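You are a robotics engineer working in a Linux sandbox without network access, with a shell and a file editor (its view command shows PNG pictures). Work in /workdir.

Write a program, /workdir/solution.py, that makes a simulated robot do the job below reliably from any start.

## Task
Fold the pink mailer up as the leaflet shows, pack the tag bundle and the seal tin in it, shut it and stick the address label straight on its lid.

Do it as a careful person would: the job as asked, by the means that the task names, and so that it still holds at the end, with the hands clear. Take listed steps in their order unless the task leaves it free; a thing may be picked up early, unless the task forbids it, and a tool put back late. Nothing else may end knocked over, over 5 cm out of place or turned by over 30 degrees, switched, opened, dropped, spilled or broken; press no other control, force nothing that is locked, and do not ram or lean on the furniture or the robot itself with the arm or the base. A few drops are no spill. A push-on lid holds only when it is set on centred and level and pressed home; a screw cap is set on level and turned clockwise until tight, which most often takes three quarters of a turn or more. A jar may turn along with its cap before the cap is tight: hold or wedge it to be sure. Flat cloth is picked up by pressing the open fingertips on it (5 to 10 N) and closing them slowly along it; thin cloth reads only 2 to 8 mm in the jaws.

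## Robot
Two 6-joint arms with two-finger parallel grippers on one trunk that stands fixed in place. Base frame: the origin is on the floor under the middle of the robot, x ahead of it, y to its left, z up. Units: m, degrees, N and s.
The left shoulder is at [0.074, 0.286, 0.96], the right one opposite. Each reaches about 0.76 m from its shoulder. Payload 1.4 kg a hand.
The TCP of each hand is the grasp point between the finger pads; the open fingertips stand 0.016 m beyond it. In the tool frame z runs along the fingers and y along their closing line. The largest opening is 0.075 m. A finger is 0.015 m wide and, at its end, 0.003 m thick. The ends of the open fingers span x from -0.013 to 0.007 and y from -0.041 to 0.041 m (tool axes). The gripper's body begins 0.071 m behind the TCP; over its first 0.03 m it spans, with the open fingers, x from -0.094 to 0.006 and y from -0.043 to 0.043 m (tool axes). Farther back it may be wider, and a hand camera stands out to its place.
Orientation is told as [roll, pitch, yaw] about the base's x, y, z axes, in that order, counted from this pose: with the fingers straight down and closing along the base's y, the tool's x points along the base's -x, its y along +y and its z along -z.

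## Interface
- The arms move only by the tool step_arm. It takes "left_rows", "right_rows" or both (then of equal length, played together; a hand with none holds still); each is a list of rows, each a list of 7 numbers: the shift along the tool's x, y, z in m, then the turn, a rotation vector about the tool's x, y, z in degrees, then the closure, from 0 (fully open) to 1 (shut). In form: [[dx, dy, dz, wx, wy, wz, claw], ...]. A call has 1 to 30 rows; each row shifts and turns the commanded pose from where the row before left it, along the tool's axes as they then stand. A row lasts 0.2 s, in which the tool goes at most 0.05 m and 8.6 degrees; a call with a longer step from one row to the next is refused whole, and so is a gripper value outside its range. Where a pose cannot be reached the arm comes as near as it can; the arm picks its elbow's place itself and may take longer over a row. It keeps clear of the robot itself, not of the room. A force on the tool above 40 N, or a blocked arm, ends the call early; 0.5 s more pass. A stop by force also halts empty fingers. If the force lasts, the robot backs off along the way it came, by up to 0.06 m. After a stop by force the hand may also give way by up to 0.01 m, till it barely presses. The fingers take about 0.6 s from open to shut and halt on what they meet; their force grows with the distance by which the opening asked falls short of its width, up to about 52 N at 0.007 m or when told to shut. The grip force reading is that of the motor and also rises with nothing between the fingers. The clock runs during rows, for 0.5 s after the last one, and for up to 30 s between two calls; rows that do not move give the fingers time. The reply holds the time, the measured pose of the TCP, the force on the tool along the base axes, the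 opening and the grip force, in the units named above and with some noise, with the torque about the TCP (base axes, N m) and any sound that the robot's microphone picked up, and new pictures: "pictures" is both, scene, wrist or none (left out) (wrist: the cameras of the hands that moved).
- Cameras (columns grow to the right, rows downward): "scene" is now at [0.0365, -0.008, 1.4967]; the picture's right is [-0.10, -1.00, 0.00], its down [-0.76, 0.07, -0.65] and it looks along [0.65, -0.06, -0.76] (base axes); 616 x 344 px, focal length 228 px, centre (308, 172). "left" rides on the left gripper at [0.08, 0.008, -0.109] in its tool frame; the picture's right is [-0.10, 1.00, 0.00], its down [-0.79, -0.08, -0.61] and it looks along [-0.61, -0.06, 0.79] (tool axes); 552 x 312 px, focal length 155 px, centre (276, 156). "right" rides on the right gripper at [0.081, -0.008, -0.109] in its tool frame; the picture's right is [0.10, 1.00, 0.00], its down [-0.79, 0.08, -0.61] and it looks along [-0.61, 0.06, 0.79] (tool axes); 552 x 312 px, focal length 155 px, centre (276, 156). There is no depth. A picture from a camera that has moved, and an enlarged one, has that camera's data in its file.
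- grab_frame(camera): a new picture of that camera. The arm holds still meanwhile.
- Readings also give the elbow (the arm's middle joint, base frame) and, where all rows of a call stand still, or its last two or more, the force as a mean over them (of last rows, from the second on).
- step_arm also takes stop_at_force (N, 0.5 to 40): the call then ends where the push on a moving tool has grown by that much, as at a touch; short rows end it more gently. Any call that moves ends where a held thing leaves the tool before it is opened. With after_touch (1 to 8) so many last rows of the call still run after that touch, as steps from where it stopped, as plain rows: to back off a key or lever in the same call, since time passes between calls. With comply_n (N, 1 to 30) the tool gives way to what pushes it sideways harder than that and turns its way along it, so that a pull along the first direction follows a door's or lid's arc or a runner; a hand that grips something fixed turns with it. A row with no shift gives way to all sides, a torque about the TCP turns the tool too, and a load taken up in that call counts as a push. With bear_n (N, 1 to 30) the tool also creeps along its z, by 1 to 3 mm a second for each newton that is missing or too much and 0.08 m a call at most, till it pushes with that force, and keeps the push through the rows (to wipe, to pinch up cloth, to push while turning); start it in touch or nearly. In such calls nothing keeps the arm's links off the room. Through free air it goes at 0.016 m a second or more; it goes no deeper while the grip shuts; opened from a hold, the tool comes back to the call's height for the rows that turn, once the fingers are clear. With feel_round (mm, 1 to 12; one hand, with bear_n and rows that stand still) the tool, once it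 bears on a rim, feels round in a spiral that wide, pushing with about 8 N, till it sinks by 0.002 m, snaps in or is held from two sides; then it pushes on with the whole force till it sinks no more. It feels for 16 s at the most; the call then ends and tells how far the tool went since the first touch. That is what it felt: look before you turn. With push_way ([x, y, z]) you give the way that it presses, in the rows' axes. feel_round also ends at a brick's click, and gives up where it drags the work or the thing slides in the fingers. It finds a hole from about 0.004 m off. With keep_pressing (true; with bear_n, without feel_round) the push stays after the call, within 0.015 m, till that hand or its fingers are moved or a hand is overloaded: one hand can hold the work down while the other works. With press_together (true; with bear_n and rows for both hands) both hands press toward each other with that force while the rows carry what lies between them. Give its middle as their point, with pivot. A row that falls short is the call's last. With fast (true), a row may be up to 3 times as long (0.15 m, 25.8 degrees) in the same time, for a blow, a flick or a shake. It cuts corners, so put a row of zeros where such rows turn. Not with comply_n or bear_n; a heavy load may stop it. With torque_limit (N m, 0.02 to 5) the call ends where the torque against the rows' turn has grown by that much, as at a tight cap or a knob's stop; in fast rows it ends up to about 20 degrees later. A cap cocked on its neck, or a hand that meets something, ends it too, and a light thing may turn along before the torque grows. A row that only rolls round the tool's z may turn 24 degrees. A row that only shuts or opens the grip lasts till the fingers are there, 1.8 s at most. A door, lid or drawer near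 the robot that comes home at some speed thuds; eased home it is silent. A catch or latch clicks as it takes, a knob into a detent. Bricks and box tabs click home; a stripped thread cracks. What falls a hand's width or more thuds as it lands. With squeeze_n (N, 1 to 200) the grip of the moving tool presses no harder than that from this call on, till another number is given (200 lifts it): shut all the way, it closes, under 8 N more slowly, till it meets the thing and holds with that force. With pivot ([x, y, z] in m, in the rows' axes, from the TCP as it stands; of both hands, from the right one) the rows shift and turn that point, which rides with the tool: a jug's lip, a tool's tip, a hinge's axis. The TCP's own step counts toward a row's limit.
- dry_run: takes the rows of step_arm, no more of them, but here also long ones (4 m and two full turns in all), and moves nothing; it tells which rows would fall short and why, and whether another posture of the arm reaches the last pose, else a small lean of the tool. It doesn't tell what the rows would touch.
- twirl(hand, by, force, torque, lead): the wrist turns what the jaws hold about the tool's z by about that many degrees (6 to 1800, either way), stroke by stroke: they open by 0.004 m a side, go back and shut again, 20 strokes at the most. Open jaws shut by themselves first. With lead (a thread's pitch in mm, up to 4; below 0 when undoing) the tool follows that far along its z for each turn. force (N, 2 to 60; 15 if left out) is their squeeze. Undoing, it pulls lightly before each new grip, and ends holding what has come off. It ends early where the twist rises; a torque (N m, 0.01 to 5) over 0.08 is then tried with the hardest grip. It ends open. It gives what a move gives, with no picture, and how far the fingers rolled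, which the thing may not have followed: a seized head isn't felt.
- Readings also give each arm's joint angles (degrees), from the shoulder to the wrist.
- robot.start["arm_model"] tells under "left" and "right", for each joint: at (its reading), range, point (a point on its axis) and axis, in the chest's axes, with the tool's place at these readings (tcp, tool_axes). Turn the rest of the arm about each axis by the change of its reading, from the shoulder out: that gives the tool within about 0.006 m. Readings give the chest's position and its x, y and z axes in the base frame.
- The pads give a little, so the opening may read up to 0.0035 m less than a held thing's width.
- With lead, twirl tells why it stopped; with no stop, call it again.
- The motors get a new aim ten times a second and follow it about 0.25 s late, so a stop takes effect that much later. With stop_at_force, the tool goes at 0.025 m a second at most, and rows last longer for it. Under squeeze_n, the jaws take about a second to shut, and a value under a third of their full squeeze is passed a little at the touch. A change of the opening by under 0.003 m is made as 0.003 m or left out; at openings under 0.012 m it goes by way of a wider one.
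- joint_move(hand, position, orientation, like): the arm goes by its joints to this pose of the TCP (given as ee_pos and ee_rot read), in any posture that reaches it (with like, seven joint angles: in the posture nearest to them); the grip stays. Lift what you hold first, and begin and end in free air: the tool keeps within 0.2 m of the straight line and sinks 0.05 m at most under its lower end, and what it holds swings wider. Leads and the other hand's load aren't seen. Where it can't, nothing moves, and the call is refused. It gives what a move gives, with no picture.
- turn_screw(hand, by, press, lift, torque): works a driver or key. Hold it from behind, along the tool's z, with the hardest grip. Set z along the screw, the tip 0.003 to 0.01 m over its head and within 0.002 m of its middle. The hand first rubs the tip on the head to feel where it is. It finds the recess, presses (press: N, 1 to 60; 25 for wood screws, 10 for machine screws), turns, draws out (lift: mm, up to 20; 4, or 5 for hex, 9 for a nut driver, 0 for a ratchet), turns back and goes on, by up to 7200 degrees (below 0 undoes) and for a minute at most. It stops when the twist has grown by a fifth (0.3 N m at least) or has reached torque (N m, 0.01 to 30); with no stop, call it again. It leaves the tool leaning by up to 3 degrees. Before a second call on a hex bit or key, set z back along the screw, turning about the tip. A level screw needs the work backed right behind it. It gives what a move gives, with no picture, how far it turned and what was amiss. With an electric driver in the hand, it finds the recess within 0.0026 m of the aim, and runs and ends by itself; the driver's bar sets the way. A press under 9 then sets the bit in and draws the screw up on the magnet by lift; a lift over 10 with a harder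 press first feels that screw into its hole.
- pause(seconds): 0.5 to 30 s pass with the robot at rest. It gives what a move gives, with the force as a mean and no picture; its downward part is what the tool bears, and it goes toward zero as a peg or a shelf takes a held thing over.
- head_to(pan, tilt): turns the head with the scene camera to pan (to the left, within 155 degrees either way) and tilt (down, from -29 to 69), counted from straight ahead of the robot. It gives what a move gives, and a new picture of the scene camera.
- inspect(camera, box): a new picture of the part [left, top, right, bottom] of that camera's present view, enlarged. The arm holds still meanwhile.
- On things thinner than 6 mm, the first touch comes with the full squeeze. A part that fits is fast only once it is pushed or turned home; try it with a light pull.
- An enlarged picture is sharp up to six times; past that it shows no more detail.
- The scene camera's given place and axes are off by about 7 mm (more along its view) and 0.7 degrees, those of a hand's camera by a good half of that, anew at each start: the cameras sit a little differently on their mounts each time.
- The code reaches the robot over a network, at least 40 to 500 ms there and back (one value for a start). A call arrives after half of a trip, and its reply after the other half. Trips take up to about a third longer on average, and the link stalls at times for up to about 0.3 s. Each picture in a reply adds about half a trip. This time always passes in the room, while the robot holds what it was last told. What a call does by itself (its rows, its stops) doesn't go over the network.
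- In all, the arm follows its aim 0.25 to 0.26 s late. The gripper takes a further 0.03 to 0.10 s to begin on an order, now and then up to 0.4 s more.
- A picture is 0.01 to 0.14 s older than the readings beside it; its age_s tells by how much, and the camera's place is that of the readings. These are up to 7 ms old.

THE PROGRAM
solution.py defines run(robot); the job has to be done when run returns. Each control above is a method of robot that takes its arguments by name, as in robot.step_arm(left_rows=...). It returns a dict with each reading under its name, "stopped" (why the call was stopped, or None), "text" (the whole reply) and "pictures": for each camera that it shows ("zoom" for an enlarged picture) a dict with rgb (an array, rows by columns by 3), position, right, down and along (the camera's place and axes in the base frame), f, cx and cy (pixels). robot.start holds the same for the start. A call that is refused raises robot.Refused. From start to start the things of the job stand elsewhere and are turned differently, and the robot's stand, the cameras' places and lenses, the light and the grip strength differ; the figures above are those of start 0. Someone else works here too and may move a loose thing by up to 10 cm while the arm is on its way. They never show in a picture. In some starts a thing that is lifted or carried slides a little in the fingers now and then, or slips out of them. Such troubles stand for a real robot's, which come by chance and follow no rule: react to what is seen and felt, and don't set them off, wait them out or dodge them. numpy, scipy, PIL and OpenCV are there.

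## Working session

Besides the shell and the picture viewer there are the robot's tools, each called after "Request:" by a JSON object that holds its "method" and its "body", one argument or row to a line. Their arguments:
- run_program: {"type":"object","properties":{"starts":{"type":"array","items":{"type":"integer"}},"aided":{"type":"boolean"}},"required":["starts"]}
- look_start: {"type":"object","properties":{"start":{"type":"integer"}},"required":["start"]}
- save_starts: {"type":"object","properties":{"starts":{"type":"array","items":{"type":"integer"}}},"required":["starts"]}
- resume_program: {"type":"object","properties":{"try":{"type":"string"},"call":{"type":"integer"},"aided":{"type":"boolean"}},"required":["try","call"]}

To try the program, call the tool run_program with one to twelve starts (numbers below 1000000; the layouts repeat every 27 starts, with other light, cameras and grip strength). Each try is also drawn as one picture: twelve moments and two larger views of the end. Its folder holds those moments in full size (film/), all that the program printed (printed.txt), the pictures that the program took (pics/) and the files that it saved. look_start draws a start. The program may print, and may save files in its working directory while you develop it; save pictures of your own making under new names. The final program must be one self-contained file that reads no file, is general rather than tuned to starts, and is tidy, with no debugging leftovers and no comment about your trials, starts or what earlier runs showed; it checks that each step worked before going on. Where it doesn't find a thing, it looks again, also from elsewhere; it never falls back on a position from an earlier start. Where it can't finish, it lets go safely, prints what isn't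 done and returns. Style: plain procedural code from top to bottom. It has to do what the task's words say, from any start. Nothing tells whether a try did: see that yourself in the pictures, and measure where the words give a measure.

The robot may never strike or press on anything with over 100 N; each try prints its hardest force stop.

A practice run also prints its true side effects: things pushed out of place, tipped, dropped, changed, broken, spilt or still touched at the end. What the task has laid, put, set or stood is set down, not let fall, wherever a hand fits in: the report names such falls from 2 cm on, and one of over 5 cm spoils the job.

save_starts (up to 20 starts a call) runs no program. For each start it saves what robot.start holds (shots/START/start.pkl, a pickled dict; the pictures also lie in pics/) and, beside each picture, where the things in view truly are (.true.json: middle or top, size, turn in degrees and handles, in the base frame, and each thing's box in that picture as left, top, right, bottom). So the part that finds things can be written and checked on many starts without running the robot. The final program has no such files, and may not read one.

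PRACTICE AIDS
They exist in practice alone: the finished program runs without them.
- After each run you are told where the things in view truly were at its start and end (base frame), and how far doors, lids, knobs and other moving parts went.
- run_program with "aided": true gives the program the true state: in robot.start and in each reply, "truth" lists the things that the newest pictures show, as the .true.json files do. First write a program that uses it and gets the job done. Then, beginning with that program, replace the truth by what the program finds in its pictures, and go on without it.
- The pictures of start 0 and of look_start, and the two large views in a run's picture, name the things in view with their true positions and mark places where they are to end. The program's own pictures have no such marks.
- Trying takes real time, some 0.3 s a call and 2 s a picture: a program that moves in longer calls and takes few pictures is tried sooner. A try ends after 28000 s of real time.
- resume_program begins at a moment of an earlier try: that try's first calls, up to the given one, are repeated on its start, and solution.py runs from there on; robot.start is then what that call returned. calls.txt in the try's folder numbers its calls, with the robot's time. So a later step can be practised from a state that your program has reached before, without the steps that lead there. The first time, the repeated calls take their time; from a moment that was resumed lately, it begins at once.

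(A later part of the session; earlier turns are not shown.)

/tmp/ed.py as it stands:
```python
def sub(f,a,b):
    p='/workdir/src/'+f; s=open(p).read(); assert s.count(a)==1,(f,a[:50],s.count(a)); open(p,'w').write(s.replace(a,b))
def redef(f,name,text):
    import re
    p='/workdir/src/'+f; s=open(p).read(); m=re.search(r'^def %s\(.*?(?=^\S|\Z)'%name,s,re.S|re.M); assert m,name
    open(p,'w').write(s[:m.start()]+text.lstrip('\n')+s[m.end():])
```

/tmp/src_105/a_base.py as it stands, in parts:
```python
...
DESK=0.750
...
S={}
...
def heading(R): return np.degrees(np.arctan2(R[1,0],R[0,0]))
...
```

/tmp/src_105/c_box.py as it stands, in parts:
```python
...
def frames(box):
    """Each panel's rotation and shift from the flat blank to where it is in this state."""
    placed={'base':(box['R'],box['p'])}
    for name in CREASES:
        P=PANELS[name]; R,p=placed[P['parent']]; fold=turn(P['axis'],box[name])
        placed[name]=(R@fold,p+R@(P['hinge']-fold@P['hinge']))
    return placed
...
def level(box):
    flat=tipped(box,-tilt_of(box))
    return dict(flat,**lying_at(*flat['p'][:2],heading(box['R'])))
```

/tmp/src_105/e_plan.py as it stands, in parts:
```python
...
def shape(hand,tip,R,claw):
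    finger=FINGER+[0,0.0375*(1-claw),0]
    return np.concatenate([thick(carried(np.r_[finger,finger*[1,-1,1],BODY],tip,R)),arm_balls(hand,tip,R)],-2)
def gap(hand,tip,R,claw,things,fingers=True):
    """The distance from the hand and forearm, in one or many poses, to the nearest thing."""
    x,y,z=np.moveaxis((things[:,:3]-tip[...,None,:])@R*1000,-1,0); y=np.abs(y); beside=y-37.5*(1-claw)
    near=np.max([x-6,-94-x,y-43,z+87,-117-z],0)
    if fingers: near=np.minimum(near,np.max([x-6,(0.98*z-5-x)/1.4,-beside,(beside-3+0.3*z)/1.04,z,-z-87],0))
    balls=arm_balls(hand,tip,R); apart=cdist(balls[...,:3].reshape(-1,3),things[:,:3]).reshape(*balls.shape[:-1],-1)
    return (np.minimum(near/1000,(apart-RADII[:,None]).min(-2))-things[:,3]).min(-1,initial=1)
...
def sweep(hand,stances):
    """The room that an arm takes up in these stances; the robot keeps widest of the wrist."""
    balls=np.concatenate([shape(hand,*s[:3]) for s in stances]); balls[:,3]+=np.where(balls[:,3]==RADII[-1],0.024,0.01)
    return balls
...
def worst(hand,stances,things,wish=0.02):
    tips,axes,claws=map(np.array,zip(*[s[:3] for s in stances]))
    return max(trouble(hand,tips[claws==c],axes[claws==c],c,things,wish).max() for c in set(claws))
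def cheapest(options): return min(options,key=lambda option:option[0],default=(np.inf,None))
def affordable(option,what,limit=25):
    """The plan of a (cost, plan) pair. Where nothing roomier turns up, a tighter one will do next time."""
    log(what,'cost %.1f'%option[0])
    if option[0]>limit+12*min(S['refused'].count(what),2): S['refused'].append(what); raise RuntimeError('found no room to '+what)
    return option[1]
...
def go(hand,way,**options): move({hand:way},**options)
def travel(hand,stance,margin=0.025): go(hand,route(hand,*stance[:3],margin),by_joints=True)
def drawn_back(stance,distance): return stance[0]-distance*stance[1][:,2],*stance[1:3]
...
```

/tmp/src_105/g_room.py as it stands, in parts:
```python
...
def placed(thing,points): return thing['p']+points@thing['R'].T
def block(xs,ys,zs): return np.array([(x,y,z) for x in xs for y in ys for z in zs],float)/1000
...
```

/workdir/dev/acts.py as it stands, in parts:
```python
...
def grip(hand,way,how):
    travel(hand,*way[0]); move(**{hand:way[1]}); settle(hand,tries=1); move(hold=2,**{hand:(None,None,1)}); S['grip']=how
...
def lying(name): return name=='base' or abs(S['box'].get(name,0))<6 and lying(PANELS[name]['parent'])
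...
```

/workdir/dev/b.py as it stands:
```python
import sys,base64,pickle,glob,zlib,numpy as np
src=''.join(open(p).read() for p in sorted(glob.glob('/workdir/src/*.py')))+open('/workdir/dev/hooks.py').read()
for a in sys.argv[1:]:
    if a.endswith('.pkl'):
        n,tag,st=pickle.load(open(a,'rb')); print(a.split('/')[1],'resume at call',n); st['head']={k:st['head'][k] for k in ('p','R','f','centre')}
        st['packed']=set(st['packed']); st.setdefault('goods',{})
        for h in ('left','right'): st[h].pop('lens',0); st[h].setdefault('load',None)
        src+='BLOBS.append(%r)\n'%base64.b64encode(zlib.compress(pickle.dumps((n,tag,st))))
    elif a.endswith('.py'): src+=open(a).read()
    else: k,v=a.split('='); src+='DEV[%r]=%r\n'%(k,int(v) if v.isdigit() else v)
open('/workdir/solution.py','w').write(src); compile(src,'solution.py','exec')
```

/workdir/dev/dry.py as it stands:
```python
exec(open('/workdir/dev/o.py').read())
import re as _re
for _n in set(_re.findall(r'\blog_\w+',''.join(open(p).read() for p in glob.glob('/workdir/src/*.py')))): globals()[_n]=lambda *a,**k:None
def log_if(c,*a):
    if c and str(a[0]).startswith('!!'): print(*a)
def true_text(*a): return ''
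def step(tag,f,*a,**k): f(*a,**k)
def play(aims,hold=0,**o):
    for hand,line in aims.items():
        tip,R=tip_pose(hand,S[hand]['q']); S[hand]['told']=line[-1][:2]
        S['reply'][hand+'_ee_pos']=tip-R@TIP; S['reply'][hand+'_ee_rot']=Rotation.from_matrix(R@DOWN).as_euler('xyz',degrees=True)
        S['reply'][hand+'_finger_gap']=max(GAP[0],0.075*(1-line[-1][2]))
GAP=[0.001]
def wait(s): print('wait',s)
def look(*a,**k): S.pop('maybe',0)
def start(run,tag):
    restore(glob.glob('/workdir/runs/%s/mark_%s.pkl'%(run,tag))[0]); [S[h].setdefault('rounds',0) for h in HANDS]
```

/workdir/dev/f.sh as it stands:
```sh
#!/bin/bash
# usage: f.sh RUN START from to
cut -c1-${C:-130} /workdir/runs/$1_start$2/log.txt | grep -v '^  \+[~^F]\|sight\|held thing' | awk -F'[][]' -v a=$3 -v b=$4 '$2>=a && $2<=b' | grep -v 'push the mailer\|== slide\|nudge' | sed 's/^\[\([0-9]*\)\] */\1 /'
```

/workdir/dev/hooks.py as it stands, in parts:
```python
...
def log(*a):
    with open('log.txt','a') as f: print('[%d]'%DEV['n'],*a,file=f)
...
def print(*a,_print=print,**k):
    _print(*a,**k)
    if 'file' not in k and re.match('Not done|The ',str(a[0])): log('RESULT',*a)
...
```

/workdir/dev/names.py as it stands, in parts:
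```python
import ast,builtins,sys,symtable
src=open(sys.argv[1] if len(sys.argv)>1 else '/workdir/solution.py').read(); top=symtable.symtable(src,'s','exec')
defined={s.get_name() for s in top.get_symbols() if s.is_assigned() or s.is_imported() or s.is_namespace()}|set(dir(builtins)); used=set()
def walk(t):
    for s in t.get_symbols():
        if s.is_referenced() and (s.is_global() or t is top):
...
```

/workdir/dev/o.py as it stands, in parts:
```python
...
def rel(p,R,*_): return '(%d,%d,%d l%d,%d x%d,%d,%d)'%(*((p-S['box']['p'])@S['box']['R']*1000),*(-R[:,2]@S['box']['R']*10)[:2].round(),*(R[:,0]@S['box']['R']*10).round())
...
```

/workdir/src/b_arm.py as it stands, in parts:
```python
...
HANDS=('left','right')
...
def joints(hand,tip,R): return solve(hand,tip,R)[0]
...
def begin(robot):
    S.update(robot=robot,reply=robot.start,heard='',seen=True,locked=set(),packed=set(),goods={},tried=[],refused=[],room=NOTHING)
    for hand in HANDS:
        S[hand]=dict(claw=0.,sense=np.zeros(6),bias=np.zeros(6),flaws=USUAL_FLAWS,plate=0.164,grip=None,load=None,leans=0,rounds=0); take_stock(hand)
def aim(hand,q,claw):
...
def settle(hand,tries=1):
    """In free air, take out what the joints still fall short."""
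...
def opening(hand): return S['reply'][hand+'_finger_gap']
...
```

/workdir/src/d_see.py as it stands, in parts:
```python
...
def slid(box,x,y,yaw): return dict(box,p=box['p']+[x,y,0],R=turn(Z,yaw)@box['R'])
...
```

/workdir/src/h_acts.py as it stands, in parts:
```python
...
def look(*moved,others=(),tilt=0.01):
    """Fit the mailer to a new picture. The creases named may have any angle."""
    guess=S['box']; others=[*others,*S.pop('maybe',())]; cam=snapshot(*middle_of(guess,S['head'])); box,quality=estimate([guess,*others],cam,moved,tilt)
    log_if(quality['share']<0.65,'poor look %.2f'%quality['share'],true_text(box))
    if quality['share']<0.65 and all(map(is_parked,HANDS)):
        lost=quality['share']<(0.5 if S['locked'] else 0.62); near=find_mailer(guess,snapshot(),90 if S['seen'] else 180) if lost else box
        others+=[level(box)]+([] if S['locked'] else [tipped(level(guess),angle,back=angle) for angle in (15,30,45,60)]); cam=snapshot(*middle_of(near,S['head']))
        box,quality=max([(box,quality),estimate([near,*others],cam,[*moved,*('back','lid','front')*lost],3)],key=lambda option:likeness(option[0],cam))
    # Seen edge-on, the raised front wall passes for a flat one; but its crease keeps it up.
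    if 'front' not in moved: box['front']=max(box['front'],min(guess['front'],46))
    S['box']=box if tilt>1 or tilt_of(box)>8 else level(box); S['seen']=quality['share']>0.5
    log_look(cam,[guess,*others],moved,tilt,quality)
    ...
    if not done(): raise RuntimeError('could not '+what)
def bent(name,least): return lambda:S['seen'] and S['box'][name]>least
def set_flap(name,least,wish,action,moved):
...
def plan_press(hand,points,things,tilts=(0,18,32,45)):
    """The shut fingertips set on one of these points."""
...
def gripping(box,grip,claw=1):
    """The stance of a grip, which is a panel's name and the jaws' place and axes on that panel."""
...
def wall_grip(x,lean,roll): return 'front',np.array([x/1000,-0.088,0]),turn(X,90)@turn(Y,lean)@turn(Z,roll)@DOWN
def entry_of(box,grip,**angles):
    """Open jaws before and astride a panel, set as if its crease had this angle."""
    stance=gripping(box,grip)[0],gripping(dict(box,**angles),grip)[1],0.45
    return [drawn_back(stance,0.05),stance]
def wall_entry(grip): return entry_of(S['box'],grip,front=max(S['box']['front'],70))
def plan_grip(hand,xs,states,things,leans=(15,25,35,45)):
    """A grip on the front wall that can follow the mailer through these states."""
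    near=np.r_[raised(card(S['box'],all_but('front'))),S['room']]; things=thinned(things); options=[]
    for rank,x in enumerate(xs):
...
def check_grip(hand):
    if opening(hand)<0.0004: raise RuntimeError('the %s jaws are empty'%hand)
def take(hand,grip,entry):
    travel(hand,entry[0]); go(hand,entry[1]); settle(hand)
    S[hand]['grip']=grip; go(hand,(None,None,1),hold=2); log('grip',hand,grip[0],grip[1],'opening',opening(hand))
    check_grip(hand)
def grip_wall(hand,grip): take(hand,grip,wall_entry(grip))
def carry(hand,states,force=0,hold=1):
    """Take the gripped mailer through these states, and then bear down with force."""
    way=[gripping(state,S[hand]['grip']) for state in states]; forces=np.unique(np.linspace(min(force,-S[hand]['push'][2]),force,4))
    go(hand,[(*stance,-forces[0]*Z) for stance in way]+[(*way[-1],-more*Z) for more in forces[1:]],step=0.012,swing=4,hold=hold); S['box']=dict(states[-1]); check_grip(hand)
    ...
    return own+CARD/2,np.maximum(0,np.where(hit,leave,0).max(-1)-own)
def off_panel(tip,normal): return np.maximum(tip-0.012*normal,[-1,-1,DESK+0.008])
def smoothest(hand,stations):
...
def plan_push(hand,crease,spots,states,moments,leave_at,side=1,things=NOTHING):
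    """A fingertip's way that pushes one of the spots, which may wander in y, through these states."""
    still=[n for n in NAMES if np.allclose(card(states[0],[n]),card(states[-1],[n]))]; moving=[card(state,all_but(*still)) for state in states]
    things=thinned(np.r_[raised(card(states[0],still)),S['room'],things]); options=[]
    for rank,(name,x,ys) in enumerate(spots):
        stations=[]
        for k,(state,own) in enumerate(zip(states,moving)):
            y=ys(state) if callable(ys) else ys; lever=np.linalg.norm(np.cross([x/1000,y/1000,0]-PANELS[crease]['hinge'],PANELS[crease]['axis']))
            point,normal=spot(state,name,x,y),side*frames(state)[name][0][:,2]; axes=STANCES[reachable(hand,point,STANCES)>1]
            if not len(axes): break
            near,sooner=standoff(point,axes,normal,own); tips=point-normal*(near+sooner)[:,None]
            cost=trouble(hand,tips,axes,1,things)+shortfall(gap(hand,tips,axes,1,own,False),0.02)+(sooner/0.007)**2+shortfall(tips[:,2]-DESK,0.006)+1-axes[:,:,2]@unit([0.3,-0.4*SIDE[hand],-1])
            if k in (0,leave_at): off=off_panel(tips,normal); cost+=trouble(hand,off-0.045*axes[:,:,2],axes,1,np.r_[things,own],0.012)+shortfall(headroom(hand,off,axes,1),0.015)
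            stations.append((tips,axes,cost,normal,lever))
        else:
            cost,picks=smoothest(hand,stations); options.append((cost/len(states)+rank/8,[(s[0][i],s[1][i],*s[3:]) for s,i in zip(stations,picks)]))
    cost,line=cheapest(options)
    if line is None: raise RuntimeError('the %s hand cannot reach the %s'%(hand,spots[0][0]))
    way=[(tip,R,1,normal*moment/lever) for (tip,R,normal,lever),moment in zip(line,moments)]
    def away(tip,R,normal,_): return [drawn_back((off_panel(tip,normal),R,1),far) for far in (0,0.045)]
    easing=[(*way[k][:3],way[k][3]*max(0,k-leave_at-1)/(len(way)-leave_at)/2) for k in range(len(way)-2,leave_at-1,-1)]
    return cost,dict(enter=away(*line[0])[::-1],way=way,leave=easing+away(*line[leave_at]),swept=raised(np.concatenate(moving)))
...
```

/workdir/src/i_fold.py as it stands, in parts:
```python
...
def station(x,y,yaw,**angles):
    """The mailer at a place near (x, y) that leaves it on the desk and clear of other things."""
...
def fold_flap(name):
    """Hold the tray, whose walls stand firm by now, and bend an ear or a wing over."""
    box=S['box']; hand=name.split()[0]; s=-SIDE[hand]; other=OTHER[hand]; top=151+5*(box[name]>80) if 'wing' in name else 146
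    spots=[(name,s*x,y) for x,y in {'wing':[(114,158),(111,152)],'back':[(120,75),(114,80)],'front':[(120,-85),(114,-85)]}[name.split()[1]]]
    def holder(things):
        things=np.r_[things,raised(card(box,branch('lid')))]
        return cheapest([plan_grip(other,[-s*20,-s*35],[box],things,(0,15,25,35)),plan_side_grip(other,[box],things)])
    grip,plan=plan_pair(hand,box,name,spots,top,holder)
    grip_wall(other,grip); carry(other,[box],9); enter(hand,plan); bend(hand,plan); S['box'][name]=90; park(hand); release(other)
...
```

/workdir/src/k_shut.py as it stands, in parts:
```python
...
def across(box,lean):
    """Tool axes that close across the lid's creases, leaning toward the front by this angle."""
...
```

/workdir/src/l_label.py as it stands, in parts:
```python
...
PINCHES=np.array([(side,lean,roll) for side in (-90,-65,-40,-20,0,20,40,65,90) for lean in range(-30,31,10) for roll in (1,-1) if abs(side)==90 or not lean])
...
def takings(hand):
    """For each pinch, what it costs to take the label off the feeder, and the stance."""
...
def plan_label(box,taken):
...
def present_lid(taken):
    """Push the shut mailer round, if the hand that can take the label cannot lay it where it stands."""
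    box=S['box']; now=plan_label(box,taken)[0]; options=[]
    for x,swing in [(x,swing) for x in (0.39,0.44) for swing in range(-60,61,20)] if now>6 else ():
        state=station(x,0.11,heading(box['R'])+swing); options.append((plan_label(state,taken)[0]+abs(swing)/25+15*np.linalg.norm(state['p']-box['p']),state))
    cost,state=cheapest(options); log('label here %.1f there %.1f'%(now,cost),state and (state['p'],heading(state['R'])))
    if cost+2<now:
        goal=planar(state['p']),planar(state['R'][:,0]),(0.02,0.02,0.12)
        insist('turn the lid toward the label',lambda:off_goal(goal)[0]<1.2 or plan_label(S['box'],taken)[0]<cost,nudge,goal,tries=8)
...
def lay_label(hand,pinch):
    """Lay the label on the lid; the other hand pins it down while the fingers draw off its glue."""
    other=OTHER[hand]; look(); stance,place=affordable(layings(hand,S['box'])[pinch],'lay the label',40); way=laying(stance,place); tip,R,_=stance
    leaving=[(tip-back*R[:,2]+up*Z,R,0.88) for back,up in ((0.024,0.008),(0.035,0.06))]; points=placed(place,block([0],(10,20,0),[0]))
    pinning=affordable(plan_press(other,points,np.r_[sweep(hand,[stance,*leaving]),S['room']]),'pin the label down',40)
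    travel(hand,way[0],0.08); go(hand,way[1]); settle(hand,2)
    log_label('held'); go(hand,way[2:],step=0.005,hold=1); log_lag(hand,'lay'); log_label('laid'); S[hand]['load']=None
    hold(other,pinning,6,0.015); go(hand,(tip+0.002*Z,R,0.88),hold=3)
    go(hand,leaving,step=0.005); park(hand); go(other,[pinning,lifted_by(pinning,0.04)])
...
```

```bash
cd /workdir; python3 - <<'E'
exec(open('/workdir/dev/ed.py').read())
sub('h_acts.py',"""    # Seen edge-on, the raised front wall passes for a flat one; but its crease keeps it up.
    if 'front' not in moved: box['front']=max(box['front'],min(guess['front'],46))
""","""    # With its ears folded the front wall is hard to see, but by then its crease keeps it up.
    if max(guess['left front ear'],guess['right front ear'])>58: box['front']=max(box['front'],46)
""")
sub('h_acts.py',"others+=[level(box)]+([]","others+=[slid(level(box),x,0,0) for x in (0,-0.02,0.02)[:1+2*lost]]+([]")
redef('h_acts.py','entry_of','''
def entry_of(box,grip,**angles):
    """Open jaws before and astride a panel, set as if its crease had this angle."""
    (tip,lying,_),R=gripping(box,grip),gripping(dict(box,**angles),grip)[1]; stance=tip,R,0.45
    # The free edge of a wall that lies flatter than the jaws is off their middle.
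    if grip[0]=='front': aside=-0.025*lying[:,2]@R[:,1]; stance=tip+aside/2*R[:,1],R,0.45-10*abs(aside)
    return [drawn_back(stance,0.05),stance]
''')
redef('h_acts.py','take','''
def take(hand,grip,entry):
    """Shut the jaws on a panel; after a miss, aim to one side of it, then to the other."""
    arm=S[hand]; across=entry[1][1][:,1]; aside=(0,-0.008,0.008)[arm['misses']%3]*across*np.sign(across@frames(S['box'])[grip[0]][0][:,2])
    travel(hand,(entry[0][0]+aside,*entry[0][1:])); go(hand,(entry[1][0]+aside,*entry[1][1:])); settle(hand)
    arm['grip']=grip; go(hand,(None,None,1),hold=2); log('grip',hand,grip[0],grip[1],'opening',opening(hand))
    arm['misses']+=1; check_grip(hand); arm['misses']=0
''')
sub('b_arm.py',"leans=0,rounds=0)","leans=0,rounds=0,misses=0)")
s=open('/workdir/dev/dry.py').read().replace("[S[h].setdefault('rounds',0) for h in HANDS]","[S[h].setdefault(k,0) for h in HANDS for k in ('rounds','misses')]"); open('/workdir/dev/dry.py','w').write(s)
E
C=200 dev/f.sh 106 132 612 640; grep "^\[63[1-4]\]" runs/106_start132/raw.txt | cut -c1-250; C=200 dev/f.sh 106 158 600 625;  grep -h "heard [0-9]" runs/106*/log.txt | awk '{print $3}' | sort | uniq -c; grep -h "label here\|pinch [lr].*\[" runs/106*/log.txt | cut -c1-110
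```

```text
612 pinch right lag [-1 -2 -1] push 0.0
613 opening 0.0
614 pinch T(405 138 751 -180 t0)  back 91 LBE 90
617 left 0.70822483 [ 0.003 -0.002  0.   ]
618 poor look 0.53 T(405 138 751 -180 t0)  lid 92 tuck 88/96 RG 91/113 LG ?/97
619 look (419 120 178 t0) 0.53 T(405 138 751 -180 t0)  lid 92 tuck 88/96 RG 91/113 LG ?/97
619 lay the label cost 2.3
619 pin the label down cost 11.3
624 LABEL held [ 20.  19. 106.] yaw -1.0 tilt 39 [0.835, 0.878]
625 lay right lag [ 1  1 -6] push 0.0
626 LABEL laid [19.  1. 62.] yaw -1.0 tilt 2 [0.807, 0.819]
631 hold left lag [-1  1  0] push 6.0
633 ~ANGLES [[13.3, 33.5, 0.0, 102.8, 44.9, 76.1, 56.3], [77.1, 65.0, 0.0, 52.3, 40.6, 143.8, -28.8]] [0.0, 0.01] other arm
633 SHORT row 9: the arm would meet the other arm; short by 0.005 m and 0.0 deg
634 stopped: stopped in row 2 (left hand): the arm was blocked (hand on something outside); the command
634 STOP []
634 SNAG stick the label on : the arms were stopped: stopped in row 2 (left hand): the arm was blocked (hand on something outside); the commanded pose is now the measured one
[631] F [8, 3] step_arm []
[632] F [8, 4] step_arm []
[633] F [8, 4] step_arm []
[634] F [0, 0] step_arm ['stops so far: 1', 'stopped in row 2 (left hand): the arm was blocked (hand on something outside); the commanded pose is now the measured one']
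600 opening 0.0
601 pinch T(379 125 751 -175 t0)  back 91 LBE 90 LW 90 LL 91 LG 96
604 left 0.7699209 [-0.007  0.003  0.   ]
605 poor look 0.62 T(379 125 751 -175 t0)  lid 92 tuck 88 RG 91 LG ?/102
606 look (391 110 -177 t0) 0.62 T(379 125 751 -175 t0)  lid 92 tuck 88 RG 91 LG ?/102
606 lay the label cost 4.4
606 pin the label down cost 12.5
611 LABEL held [ 22.  31. 120.] yaw -4.0 tilt 46 [0.848, 0.894]
612 lay right lag [ 1  3 -4] push 0.0
613 LABEL laid [20.  1. 64.] yaw -2.0 tilt 6 [0.807, 0.823]
618 hold left lag [2 0 1] push 6.0
620 ~ANGLES [[2.8, 31.4, 0.0, 126.2, 21.0, 43.2, 95.7], [76.7, 52.6, 0.0, 66.4, 40.3, 132.6, -27.2]] [0.0, 0.0099] other arm
620 SHORT row 13: the arm would meet the other arm; short by 0.005 m and 0.0 deg
621 stopped: stopped in row 2 (left hand): the arm was blocked (hand on something outside); the command
621 STOP []
621 SNAG stick the label on : the arms were stopped: stopped in row 2 (left hand): the arm was blocked (hand on something outside); the commanded pose is now the measured one
     20 1
      2 2
[604] label here 3.7 there inf None
[604] pinch right [90  0 -1] [ 0.916 -0.306 -0.259]
[612]     pinch right lag [-1 -2 -1] push 0.0
[714] label here 29.8 there 17.5 (array([0.39 , 0.11 , 0.751]), np.float64(117.60657892986936))
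[739] pinch right [-90 -20   1] [ 0.359  0.655 -0.664]
[747]     pinch right lag [ 0  0 -2] push 0.0
[570] label here 0.8 there inf None
[570] pinch right [-20   0   1] [ 0.581  0.771 -0.259]
[578]     pinch right lag [ 1  0 -4] push 0.0
[710] label here 8.3 there 2.6 (array([0.44 , 0.11 , 0.751]), np.float64(177.85943351607642))
[824] label here 5.0 there inf None
[824] pinch right [-65   0   1] [ 0.512  0.819 -0.259]
[832]     pinch right lag [-1  3  2] push 0.0
[620] label here 25.2 there 4.5 (array([0.39 , 0.11 , 0.751]), np.float64(-142.52240964789902))
[632] pinch right [-90   0   1] [ 0.227  0.877 -0.423]
[640]     pinch right lag [-2  1  0] push 0.0
[545] label here 0.6 there inf None
[545] pinch left [ 0  0 -1] [ 0.242 -0.935 -0.259]
[553]     pinch left lag [2 3 2] push 0.0
[799] label here 45.3 there 5.5 (array([0.414, 0.11 , 0.751]), np.float64(-143.46815728843427))
[812] pinch right [-90 -10   1] [ 0.312  0.915 -0.255]
[820]     pinch right lag [-3  3  3] push 0.0
[768] label here 6.8 there 2.3 (array([0.44 , 0.11 , 0.751]), np.float64(178.23831353300673))
[841] pinch right [-65   0   1] [ 0.701  0.665 -0.259]
[849]     pinch right lag [-2  2  1] push 0.0
[579] label here 0.6 there inf None
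[579] pinch left [ 0  0 -1] [ 0.051 -0.965 -0.259]
[587]     pinch left lag [ 3  2 -1] push 0.0
[591] label here 5.7 there inf None
[591] pinch right [90  0 -1] [ 0.505 -0.824 -0.259]
[599]     pinch right lag [ 0  0 -2] push 0.0
```

```bash
cd /workdir; C=150 dev/f.sh 106 140 526 676 | grep -v "poor\|pair\|== \|cost\|grip"; C=150 dev/f.sh 106 143 438 490 | grep -v "poor\|pair\|== \|cost\|grip"; C=150 dev/f.sh 106 139 661 713 | grep -v "poor\|pair\|== \|cost\|grip"; grep "nudge\|  look" runs/106_start136/log.txt | awk -F'[][]' '$2>700 && $2<815' | cut -c1-125
```

```text
526 #### wleft  t=1229 real=2074
536 bend left lag [  0 -10   0] push 2.9
545 look (400 142 -86 t0) 0.58 T(407 149 751 -86 t0)  lid -11 LG -4/0
555 bend left lag [ -2 -10  -2] push 2.9
564 look (400 141 -86 t0) 0.59 T(408 148 751 -85 t0)  lid -11/-6 LG -4/0
574 bend left lag [ -1 -11  -2] push 2.9
583 look (399 141 -85 t0) 0.53 T(408 148 751 -85 t0)  lid -11/-6 LG -4/0
593 bend left lag [ -2 -13  -5] push 2.9
602 look (402 141 -85 t0) 0.54 T(407 148 751 -84 t0)  lid -11
602 SNAG shut it : could not fold the left wing
602 #### wleft  t=1440 real=2495
612 bend left lag [-4 -3 -2] push 2.9
621 look (403 142 -85 t0) 0.57 T(407 149 751 -85 t0)  lid -20 LG 70
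631 bend left lag [-2 -6  0] push 2.9
639 look (405 143 -85 t0) 0.61 T(407 149 751 -85 t0)  lid -20 LG 94
639 #### wright  t=1543 real=2684
649 bend right lag [  2 -14   2] push 2.9
657 look (400 141 -86 t0) 0.55 T(405 148 751 -85 t0)  RG ?/11 LG 93
657 or 4.1+0.3
667 bend right lag [ -2 -12  -2] push 2.9
675 look (397 143 -85 t0) 0.53 T(401 149 751 -85 t0)  lid -7 RG ?/90 LG 93
675 #### lid  t=1646 real=2912
438 look (387 150 -82 t0) 0.68 T(385 139 751 -84 t0)  lid -16 LG 92
438 #### wright  t=1114 real=1929
448 bend right lag [  1 -13   1] push 2.9
455 look (384 147 -83 t0) 0.68 T(382 137 751 -85 t0)  lid -0/5 RG ?/22 LG 92
455 or 12.3+0.4
465 bend right lag [ -3 -14   3] push 2.9
472 look (384 149 -83 t0) 0.67 T(383 139 751 -85 t0)  lid -4 LG 92
482 bend right lag [ 0 -7  0] push 2.9
489 look (383 149 -82 t0) 0.67 T(382 139 751 -84 t0)  lid -4 RG ?/97 LG 92
489 #### lid  t=1274 real=2285
661 look (418 148 -93 t0) 0.65 T(416 149 751 -93 t0)  lid -18 LG 97
661 #### wright  t=1588 real=2545
671 bend right lag [  1 -18   0] push 2.9
679 look (415 149 -92 t0) 0.60 T(413 150 751 -94 t0)  lid -5/-0 RG ?/34 LG 97
689 bend right lag [ 12 -10 -15] push 2.9
697 look (416 149 -92 t0) 0.63 T(413 150 751 -93 t0)  lid -16/-13 RG ?/59 LG 97
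706 bend right lag [ 5 -8 -4] push 2.9
713 look (414 149 -91 t0) 0.67 T(412 150 751 -92 t0)  lid -17 RG ?/94 LG 97
713 #### lid  t=1740 real=2870
[710] nudge left now 2.7 (18-56j) to (392+114j) 178.0
[719]     nudge left lag [ 2 -1  1] push 1.6
[723]   look (394 116 179 t0) 0.65 T(390 118 751 180 t0)  lid 91 tuck 88 RG 95/112 LG ?/100
[723] nudge left now 2.3 -56j to (395+109j) 178.0
[732]     nudge left lag [ 0 -1  0] push 1.1
[736]   look (393 109 179 t0) 0.62 T(390 112 751 179 t0)  lid 91 tuck 88 RG 95/113 LG ?/100
[736] nudge left now 2.3 (36-56j) to (397+97j) -178.0
[745]     nudge left lag [-1 -1  0] push 0.6
[748]   look (394 98 -178 t0) 0.67 T(390 101 751 -178 t0)  lid ?/88 tuck 88/94 RG ?/113 LG ?/100
[748] nudge left now 2.5 (12+56j) to (400+123j) -177.0
[757]     nudge left lag [0 1 1] push 1.9
[761]   look (401 123 -180 t0) 0.64 T(398 125 751 -179 t0)  lid 91 tuck 88/97 RG 95/114 LG ?/100
[761] nudge left now 2.1 (71-56j) to (401+120j) -177.0
[770]     nudge left lag [-2 -1  1] push 1.2
[774]   look (403 119 -178 t0) 0.63 T(399 122 751 -178 t0)  lid 91 tuck 88/97 RG 95/113 LG ?/101
[774] nudge left now 2.0 (-86-12j) to (398+120j) -176.0
[783]     nudge left lag [1 1 0] push 1.7
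[787]   look (388 116 -178 t0) 0.65 T(385 119 751 -178 t0)  lid 91 tuck 88/97 RG 95/116 LG ?/101
[787] nudge left now 2.8 (18-56j) to (396+92j) -177.0
[796]     nudge left lag [ 1 -1  0] push 0.6
[800]   look (395 92 -179 t0) 0.60 T(392 95 751 -178 t0)  lid ?/90 tuck 88/97 RG ?/116 LG ?/101
[800] nudge left now 2.5 (12+56j) to (397+99j) -178.0
[809]     nudge left lag [0 1 0] push 2.3
[812]   look (397 100 -180 t0) 0.65 T(394 103 751 -180 t0)  lid ?/88 tuck 88/109 RG 95/114 LG ?/101
[814]   look (397 101 180 t0) 0.66 T(394 103 751 -180 t0)  lid ?/89 tuck 88/107 RG 95/113 LG ?/101
```

```bash
cd /workdir; awk -F'[][]' '$2>=138 && $2<=160' runs/106_start144/log.txt | cut -c1-170; grep "^\[15[0-2]\]" runs/106_start144/raw.txt | cut -c1-100; awk -F'[][]' '$2>=376 && $2<=612' runs/106_start139/log.txt | grep "direct\|shove [0-9]\|sight tag\|SNAG\|lag\|load" | cut -c1-125 | awk '!/sight tag/ || !s[$4 $5]++' | sed 's/array//; s/  */ /g' | head -70
```

```text
[141]     nudge right lag [ 1 -1  0] push 2.8
[144]   look (256 89 -52 t0) 0.91 T(258 90 751 -52 t0) 
[144] == slide the blank to the desk's edge
[144] push the mailer cost 2.3
[144] nudge left now 11.0 (-111+138j) to (293+88j) -73.0
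[152]   stopped: stopped in row 2 (left hand): the arm was blocked (hand on something outside); the command
[152] STOP []
[152] SNAG slide the blank to the desk's edge : the arms were stopped: stopped in row 2 (left hand): the arm was blocked (hand on something outside); the commanded pose i
[159]   look (256 89 -53 t0) 0.91 T(258 90 751 -53 t0) 
[159] == slide the blank to the desk's edge
[159] push the mailer cost 2.3
[159] nudge left now 11.0 (-111+138j) to (293+88j) -73.0
[150] F [10, 2] step_arm []
[151] F [22, 2] step_arm []
[152] F [1, 0] step_arm ['stops so far: 1', 'stopped in row 2 (left hand): the arm was blocked (hand
[377] sight tag bundle [380. 232. 766.] 90 0.13 (([ 635., -149., 768.]), 81.0, 0)
[392] sight tag bundle [ 635. -152. 774.] 82 1.08 (([ 635., -149., 768.]), 81.0, 0)
[392] direct 62.1
[392] shove 8.5 now 24.5
[406] shove right lag [-8 6 17] push 5.5
[410] direct 71.4
[410] shove 12.5 now 39.0
[424] shove right lag [-7 5 21] push 5.4
[428] direct 70.4
[428] shove 15.8 now 54.4
[442] shove right lag [-1 5 17] push 5.5
[446] direct 72.1
[446] shove 16.5 now 54.6
[460] shove right lag [-6 9 22] push 5.4
[464] direct 79.8
[464] shove 20.3 now 59.8
[478] shove right lag [-4 4 14] push 5.3
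[482] direct 58.7
[482] shove 22.9 now 43.2
[496] shove right lag [-4 8 24] push 5.5
[500] direct 72.0
[500] shove 23.6 now 52.2
[513] shove right lag [-14 9 12] push 5.6
[517] direct 65.3
[517] shove 25.1 now 46.8
[531] shove right lag [ 1 0 -1] push 5.2
[535] SNAG pack the tag bundle : the tag bundle could not be lined up
[542] sight tag bundle [377. 147. 766.] 76 0.06 (([ 633., -180., 768.]), 91.0, 0)
[546] direct 54.7
[546] shove 14.0 now 34.9
[560] shove right lag [-4 -2 -1] push 4.6
[564] direct 24.7
[574] load tag bundle 0.0437
[575] load tag bundle 0.0437
[581] load tag bundle 0.0437
[584] direct 5.2
[594] load tag bundle 0.0415
[595] load tag bundle 0.0415
[601] load tag bundle 0.0415
[612] sight tag bundle [436. 179. 766.] 20 0.97 (([434., 181., 761.]), 20.0, 0)
```

```bash
cd /workdir; python3 - <<'E'
exec(open('/workdir/dev/ed.py').read())
sub('h_acts.py',"def bent(name,least)","""def in_turn(what,choices):
    \"\"\"The next of these choices each time, so that no try merely repeats the one before.\"\"\"
    S['turns'].append(what)
    return choices[(S['turns'].count(what)-1)%len(choices)]
def bent(name,least)""")
sub('b_arm.py',"refused=[],","refused=[],turns=[],")
sub('h_acts.py',"def off_panel(tip,normal): return np.maximum(tip-0.012*normal,[-1,-1,DESK+0.008])","def off_panel(tip,normal,crease): return np.maximum(tip-(0.021 if 'wing' in crease else 0.012)*normal,[-1,-1,DESK+0.008])")
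sub('h_acts.py',"off=off_panel(tips,normal);","off=off_panel(tips,normal,crease);")
sub('h_acts.py',"(off_panel(tip,normal),R,1)","(off_panel(tip,normal,crease),R,1)")
sub('i_fold.py',"    spots=[(name,s*x,y) for x,y in {","    more=in_turn(name,(0,4,-4,7)); spots=[(name,s*(x+more),y) for x,y in {")
sub('l_label.py',"""    leaving=[(tip-back*R[:,2]+up*Z,R,0.88) for back,up in ((0.024,0.008),(0.035,0.06))]; points=placed(place,block([0],(10,20,0),[0]))
    pinning=affordable(plan_press(other,points,np.r_[sweep(hand,[stance,*leaving]),S['room']]),'pin the label down',40)
""","""    points=placed(place,block([0],(10,20,0,28),[0])); options=[]
    for rank,end in enumerate(((0.035,0.06),(0.045,0.03),(0.035,0.018))):
        leaving=[(tip-back*R[:,2]+up*Z,R,0.88) for back,up in ((0.024,0.008),end)]; cost,pinning=plan_press(other,points,np.r_[sweep(hand,[stance,*leaving]),S['room']])
        options.append((cost+worst(hand,leaving,S['room'])+rank/2,(leaving,pinning)))
    leaving,pinning=affordable(cheapest(options),'pin the label down',40)
""")
sub('l_label.py',"""    for x,swing in [(x,swing) for x in (0.39,0.44) for swing in range(-60,61,20)] if now>6 else ():
        state=station(x,0.11,heading(box['R'])+swing); options.append((plan_label(state,taken)[0]+abs(swing)/25+15*np.linalg.norm(state['p']-box['p']),state))""","""    for x,y,swing in [(x,y,swing) for x,y in ((0.39,0.11),(0.4,0.07),(0.44,0.11)) for swing in range(-60,61,20)] if now>6 else ():
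        state=station(x,y,heading(box['R'])+swing); shift=np.abs(state['p']-box['p'])@[70,15,0]; options.append((plan_label(state,taken)[0]+abs(swing)/25+shift,state))""")
E
cat > /tmp/t3.py <<'E'
exec(open('/workdir/dev/dry.py').read())
log_label=lambda *a:None
for r,pinch in (('106_start132',(90,0,-1)),('106_start158',(90,0,-1))):
    start(r,'label'); k=[i for i,p in enumerate(PINCHES) if tuple(p)==pinch][0]
    hold=lambda h,st,*a:print('   pin',rel(*st),joints(h,*st[:2])); g=[]; go=lambda h,w,**k:g.append(w); travel=park=settle=lambda *a,**k:None
    lay_label('right',k); L=g[-2]; P=g[-1][0]
    print('   gap',[int(1000*gap('left',*P,np.concatenate([shape('right',*s[:3])]))) for s in L],[rel(*s) for s in L])
insist=lambda *a,**k:None
for r in ('136','140','139','137','134'):
    start('106_start'+r,'label'); t=time.time(); present_lid({h:takings(h) for h in HANDS}); print(time.time()-t)
for r in sorted(glob.glob('runs/106*/mark_wright.pkl')):
    start(r.split('/')[1],'wright'); S['turns']=[]; grip_wall=carry=enter=bend=release=lambda *a,**k:None; out=[]
    log=lambda *a:out.append(a[-1]) if 'cost' in a[-1] else 0
    for n in ('left wing','right wing'): S['box'].update({'left wing':10*(n[0]=='l')+90*(n[0]=='r'),'right wing':0}); fold_flap(n)
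    print(r[5:17],out)
E
python3 /tmp/t3.py 2>&1 | cut -c1-200
```

```text
lay the label cost 2.4
pin the label down cost 3.3
   pin (19,20,59 l0,-3 x0,-10,-3) [-28.721  29.735  12.05   39.34  -15.724  60.051]
   gap [25, 22] ['(58,-36,82 l8,0 x0,10,0)', '(68,-36,99 l8,0 x0,10,0)']
lay the label cost 4.4
pin the label down cost 3.9
   pin (19,9,58 l0,0 x7,7,0) [-26.279  32.041   9.801  48.158   0.    -71.279]
   gap [22, 23] ['(56,-35,85 l7,0 x0,10,0)', '(65,-36,102 l7,0 x0,10,0)']
label here 8.3 there 4.1 (array([0.39 , 0.11 , 0.751]), np.float64(-162.14056648392358))
6.7166571617126465
label here 6.8 there 2.7 (array([0.406, 0.11 , 0.751]), np.float64(-161.76168646699327))
6.57806921005249
label here 45.3 there 5.7 (array([0.414, 0.11 , 0.751]), np.float64(-143.46815728843427))
6.676754713058472
label here 20.2 there 5.9 (array([0.39 , 0.11 , 0.751]), np.float64(117.47759035210098))
8.97790002822876
label here 30.5 there 17.7 (array([0.39 , 0.11 , 0.751]), np.float64(117.60657892986936))
7.448328018188477
106_start132 ['cost 0.8', 'cost 0.8']
106_start134 ['cost 0.9', 'cost 4.8']
106_start135 ['cost 1.3', 'cost 3.8']
106_start136 ['cost 0.7', 'cost 0.6']
106_start137 ['cost 0.7', 'cost 0.7']
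106_start138 ['cost 0.7', 'cost 0.7']
106_start139 ['cost 0.8', 'cost 0.3']
106_start140 ['cost 0.6', 'cost 0.7']
106_start142 ['cost 0.7', 'cost 0.7']
106_start143 ['cost 0.7', 'cost 0.7']
106_start158 ['cost 0.7', 'cost 0.7']
```

```bash
cd /workdir; python3 dev/b.py once=0 peek=0; python3 dev/names.py; cp -r src /tmp/src_107
```

```text
unused ['_', 'os', 'panel_points', 'sys']
```

Request:
{"method": "run_program", "body": {
  "starts": [142,144,148,150,151,152,154,155,156,159,160,161],
  "aided": true
}}

```text
start 142: the program ran to its end; ended at 1750 s after 765 calls; force stops 0; side effects: none; picture: runs/107_start142/film.png
truly, at the start (base frame, m): pink mailer middle [0.415, 0.256, 0.751], turned -106.0 degrees; tag bundle middle [0.506, -0.145, 0.768], turned -171.0 degrees; pink mailer inside top [0.419, 0.255, 0.752], turned -106.0 degrees; seal tin middle [0.495, -0.069, 0.767], turned -171.0 degrees; address label middle [0.52, -0.235, 0.834], turned -171.0 degrees; pink mailer front wall middle [0.334, 0.28, 0.751], turned to -0.0 degrees (shut 90.0, open 0.0); pink mailer right front ear middle [0.305, 0.176, 0.751], turned to -0.0 degrees (shut 90.0, open 0.0); pink mailer right outer wall middle [0.383, 0.145, 0.751], turned to -0.0 degrees (shut 90.0, open 0.0); pink mailer right wall top middle [0.374, 0.115, 0.751], turned to 0.0 degrees (shut 90.0, open 0.0); pink mailer right inner wall middle [0.365, 0.086, 0.751], turned to 0.0 degrees (shut 90.0, open 0.0); pink mailer left front ear middle [0.366, 0.383, 0.751], turned to -0.0 degrees (shut 90.0, open 0.0); pink mailer back wall middle [0.497, 0.232, 0.751], turned to -0.0 degrees (shut 90.0, open 0.0); pink mailer right back ear middle [0.465, 0.129, 0.751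], turned to 0.0 degrees (shut 90.0, open 0.0); pink mailer left outer wall middle [0.448, 0.366, 0.751], turned to -0.0 degrees (shut 90.0, open 0.0); pink mailer left wall top middle [0.457, 0.396, 0.751], turned to 0.0 degrees (shut 90.0, open 0.0); pink mailer left back ear middle [0.526, 0.336, 0.751], turned to 0.0 degrees (shut 90.0, open 0.0)
truly, at the end (base frame, m): address label middle [0.367, 0.114, 0.808], turned 178.0 degrees; pink mailer front wall middle [0.393, 0.173, 0.78], turned to 89.5 degrees (shut 90.0, open 0.0); pink mailer tuck flap middle [0.393, 0.171, 0.779], turned to 88.4 degrees (shut 90.0, open 0.0); label feeder middle [0.527, -0.276, 0.796], turned -171.0 degrees; pink mailer right wall top middle [0.306, 0.122, 0.809], turned to 88.4 degrees (shut 90.0, open 0.0); pink mailer right lid wing middle [0.313, 0.122, 0.785], turned to 91.8 degrees (shut 90.0, open 0.0); pink mailer right outer wall middle [0.303, 0.122, 0.78], turned to 89.6 degrees (shut 90.0, open 0.0); pink mailer lid middle [0.389, 0.117, 0.807], turned to 91.2 degrees (shut 90.0, open 0.0)
truly, parts that move: pink mailer front wall turns from 90 (shut) to 0 (open) degrees: -0 at the start, -8.2 to 91.5 on the way, 89.5 at the end; pink mailer right front ear turns from 90 (shut) to 0 (open) degrees: -0 at the start, -0 to 138.4 on the way, 89.5 at the end; pink mailer right outer wall turns from 90 (shut) to 0 (open) degrees: -0 at the start, -0 to 90.5 on the way, 89.6 at the end; pink mailer right wall top turns from 90 (shut) to 0 (open) degrees: 0 at the start, -0.1 to 100.8 on the way, 88.4 at the end; pink mailer right inner wall turns from 90 (shut) to 0 (open) degrees: 0 at the start, 0 to 104.8 on the way, 91.4 at the end; pink mailer left front ear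 turns from 90 (shut) to 0 (open) degrees: -0 at the start, -0 to 154.5 on the way, 89.5 at the end; pink mailer back wall turns from 90 (shut) to 0 (open) degrees: -0 at the start, -1.6 to 149.4 on the way, 91 at the end; pink mailer right back ear turns from 90 (shut) to 0 (open) degrees: 0 at the start, -20.4 to 147.5 on the way, 89.5 at the end
While trying to pack the tag bundle: the arms were stopped: out of reach.
While trying to pack the tag bundle: the tag bundle is not in the jaws.
The mailer is folded, packed, shut and labelled.

start 144: the program ran to its end; ended at 1837 s after 681 calls; force stops 0; side effects: none; picture: runs/107_start144/film.png
truly, at the start (base frame, m): pink mailer middle [0.466, 0.095, 0.751], turned -59.0 degrees; tag bundle middle [0.529, -0.296, 0.768], turned 29.0 degrees; pink mailer inside top [0.469, 0.097, 0.752], turned -59.0 degrees; seal tin middle [0.567, -0.363, 0.767], turned 29.0 degrees; address label middle [0.485, -0.217, 0.834], turned 29.0 degrees; pink mailer front wall middle [0.393, 0.052, 0.751], turned to 0.0 degrees (shut 90.0, open 0.0); pink mailer left front ear middle [0.339, 0.146, 0.751], turned to -0.0 degrees (shut 90.0, open 0.0); pink mailer right front ear middle [0.449, -0.04, 0.751], turned to -0.0 degrees (shut 90.0, open 0.0); pink mailer left outer wall middle [0.407, 0.194, 0.751], turned to -0.0 degrees (shut 90.0, open 0.0); pink mailer left wall top middle [0.391, 0.221, 0.751], turned to 0.0 degrees (shut 90.0, open 0.0); pink mailer left inner wall middle [0.376, 0.248, 0.751], turned to 0.0 degrees (shut 90.0, open 0.0); pink mailer right outer wall middle [0.524, -0.004, 0.751], turned to -0.0 degrees (shut 90.0, open 0.0); label feeder middle [0.465, -0.181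, 0.796], turned 29.0 degrees; pink mailer right wall top middle [0.54, -0.031, 0.751], turned to 0.0 degrees (shut 90.0, open 0.0); pink mailer left back ear middle [0.483, 0.23, 0.751], turned to 0.0 degrees (shut 90.0, open 0.0); pink mailer back wall middle [0.539, 0.138, 0.751], turned to -0.0 degrees (shut 90.0, open 0.0)
truly, at the end (base frame, m): pink mailer middle [0.389, 0.09, 0.751], turned -168.0 degrees; pink mailer inside top [0.39, 0.086, 0.752], turned -168.0 degrees; address label middle [0.37, 0.085, 0.808], turned 13.0 degrees; swap goods board middle [0.507, -0.256, 0.754], turned 29.0 degrees; label feeder middle [0.466, -0.181, 0.796], turned 29.0 degrees; pink mailer front wall middle [0.377, 0.144, 0.78], turned to 89.7 degrees (shut 90.0, open 0.0); pink mailer tuck flap middle [0.377, 0.142, 0.779], turned to 88.1 degrees (shut 90.0, open 0.0); pink mailer right front ear middle [0.3, 0.103, 0.779], turned to 89.5 degrees (shut 90.0, open 0.0)
truly, parts that move: pink mailer front wall turns from 90 (shut) to 0 (open) degrees: 0 at the start, -5.6 to 91.5 on the way, 89.7 at the end; pink mailer left front ear turns from 90 (shut) to 0 (open) degrees: -0 at the start, -1.2 to 155.4 on the way, 89.5 at the end; pink mailer right front ear turns from 90 (shut) to 0 (open) degrees: -0 at the start, -0 to 144.8 on the way, 89.5 at the end; pink mailer left outer wall turns from 90 (shut) to 0 (open) degrees: -0 at the start, -0.6 to 90.5 on the way, 89.6 at the end; pink mailer left wall top turns from 90 (shut) to 0 (open) degrees: 0 at the start, -1.1 to 102.2 on the way, 91 at the end; pink mailer left inner wall turns from 90 (shut) to 0 (open) degrees: 0 at the start, -1.2 to 100.4 on the way, 88.5 at the end; pink mailer right outer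 wall turns from 90 (shut) to 0 (open) degrees: -0 at the start, -0 to 90.5 on the way, 89.6 at the end; pink mailer right wall top turns from 90 (shut) to 0 (open) degrees: 0 at the start, -0.2 to 102.3 on the way, 87.8 at the end
The mailer is folded, packed, shut and labelled.

start 148: the program ran to its end; ended at 1639 s after 624 calls; force stops 1, the hardest at 40 N; side effects: none; picture: runs/107_start148/film.png
truly, at the start (base frame, m): pink mailer middle [0.398, 0.198, 0.751], turned -128.0 degrees; tag bundle middle [0.602, -0.255, 0.768], turned 5.0 degrees; pink mailer inside top [0.401, 0.195, 0.752], turned -128.0 degrees; seal tin middle [0.609, -0.332, 0.767], turned 5.0 degrees; address label middle [0.594, -0.165, 0.834], turned 5.0 degrees; pink mailer right outer wall middle [0.327, 0.107, 0.751], turned to -0.0 degrees (shut 90.0, open 0.0); pink mailer right front ear middle [0.265, 0.164, 0.751], turned to -0.0 degrees (shut 90.0, open 0.0); pink mailer right wall top middle [0.307, 0.083, 0.751], turned to -0.0 degrees (shut 90.0, open 0.0); pink mailer right inner wall middle [0.288, 0.058, 0.751], turned to 0.0 degrees (shut 90.0, open 0.0); pink mailer right back ear middle [0.397, 0.061, 0.751], turned to 0.0 degrees (shut 90.0, open 0.0); pink mailer front wall middle [0.331, 0.25, 0.751], turned to 0.0 degrees (shut 90.0, open 0.0); pink mailer back wall middle [0.465, 0.145, 0.751], turned to -0.0 degrees (shut 90.0, open 0.0); pink mailer right lid wing middle [0.471, 0.015, 0.751], turned to 0.0 degrees (shut 90.0, open 0.0); pink mailer left front ear middle [0.399, 0.334, 0.751], turned to -0.0 degrees (shut 90.0, open 0.0); pink mailer left outer wall middle [0.469, 0.288, 0.751], turned to -0.0 degrees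 (shut 90.0, open 0.0); pink mailer lid middle [0.53, 0.094, 0.751], turned to -0.0 degrees (shut 90.0, open 0.0)
truly, at the end (base frame, m): pink mailer middle [0.393, 0.119, 0.751], turned 178.0 degrees; pink mailer inside top [0.393, 0.115, 0.752], turned 178.0 degrees; seal tin middle [0.362, 0.128, 0.76], turned 32.0 degrees; address label middle [0.378, 0.116, 0.808], turned -4.0 degrees; pink mailer front wall middle [0.395, 0.175, 0.78], turned to 89.6 degrees (shut 90.0, open 0.0); pink mailer tuck flap middle [0.395, 0.173, 0.779], turned to 88.2 degrees (shut 90.0, open 0.0); pink mailer right wall top middle [0.309, 0.123, 0.809], turned to 89.4 degrees (shut 90.0, open 0.0); pink mailer right lid wing middle [0.315, 0.123, 0.785], turned to 88.8 degrees (shut 90.0, open 0.0); pink mailer right outer wall middle [0.307, 0.123, 0.78], turned to 89.5 degrees (shut 90.0, open 0.0); pink mailer right inner wall middle [0.312, 0.123, 0.781], turned to 90.2 degrees (shut 90.0, open 0.0); pink mailer lid middle [0.393, 0.119, 0.807], turned to 91.3 degrees (shut 90.0, open 0.0); pink mailer left front ear middle [0.478, 0.147, 0.779], turned to 89.5 degrees (shut 90.0, open 0.0)
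truly, parts that move: pink mailer right outer wall turns from 90 (shut) to 0 (open) degrees: -0 at the start, -0.2 to 90.5 on the way, 89.5 at the end; pink mailer right front ear turns from 90 (shut) to 0 (open) degrees: -0 at the start, -0 to 142 on the way, 89.5 at the end; pink mailer right wall top turns from 90 (shut) to 0 (open) degrees: -0 at the start, -0.2 to 103.3 on the way, 89.4 at the end; pink mailer right inner wall turns from 90 (shut) to 0 (open) degrees: 0 at the start, 0 to 104.7 on the way, 90.2 at the end; pink mailer right back ear turns from 90 (shut) to 0 (open) degrees: 0 at the start, -22.2 to 155.7 on the way, 89.5 at the end; pink mailer front wall turns from 90 (shut) to 0 (open) degrees: 0 at the start, -7.3 to 91.5 on the way, 89.6 at the end; pink mailer back wall turns from 90 (shut) to 0 (open) degrees: -0 at the start, -1 to 150 on the way, 90.8 at the end; pink mailer right lid wing turns from 90 (shut) to 0 (open) degrees: 0 at the start, 0 to 151.7 on the way, 88.8 at the end
While trying to fold the right back ear: the arms were stopped: stopped in row 4 (left hand): the force on the tool passed its limit at 40 N (the readings are from after the stop); the commanded pose is now the measured one.
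The mailer is folded, packed, shut and labelled.

start 150: the program ran to its end; ended at 1542 s after 655 calls; force stops 0; side effects: none; picture: runs/107_start150/film.png
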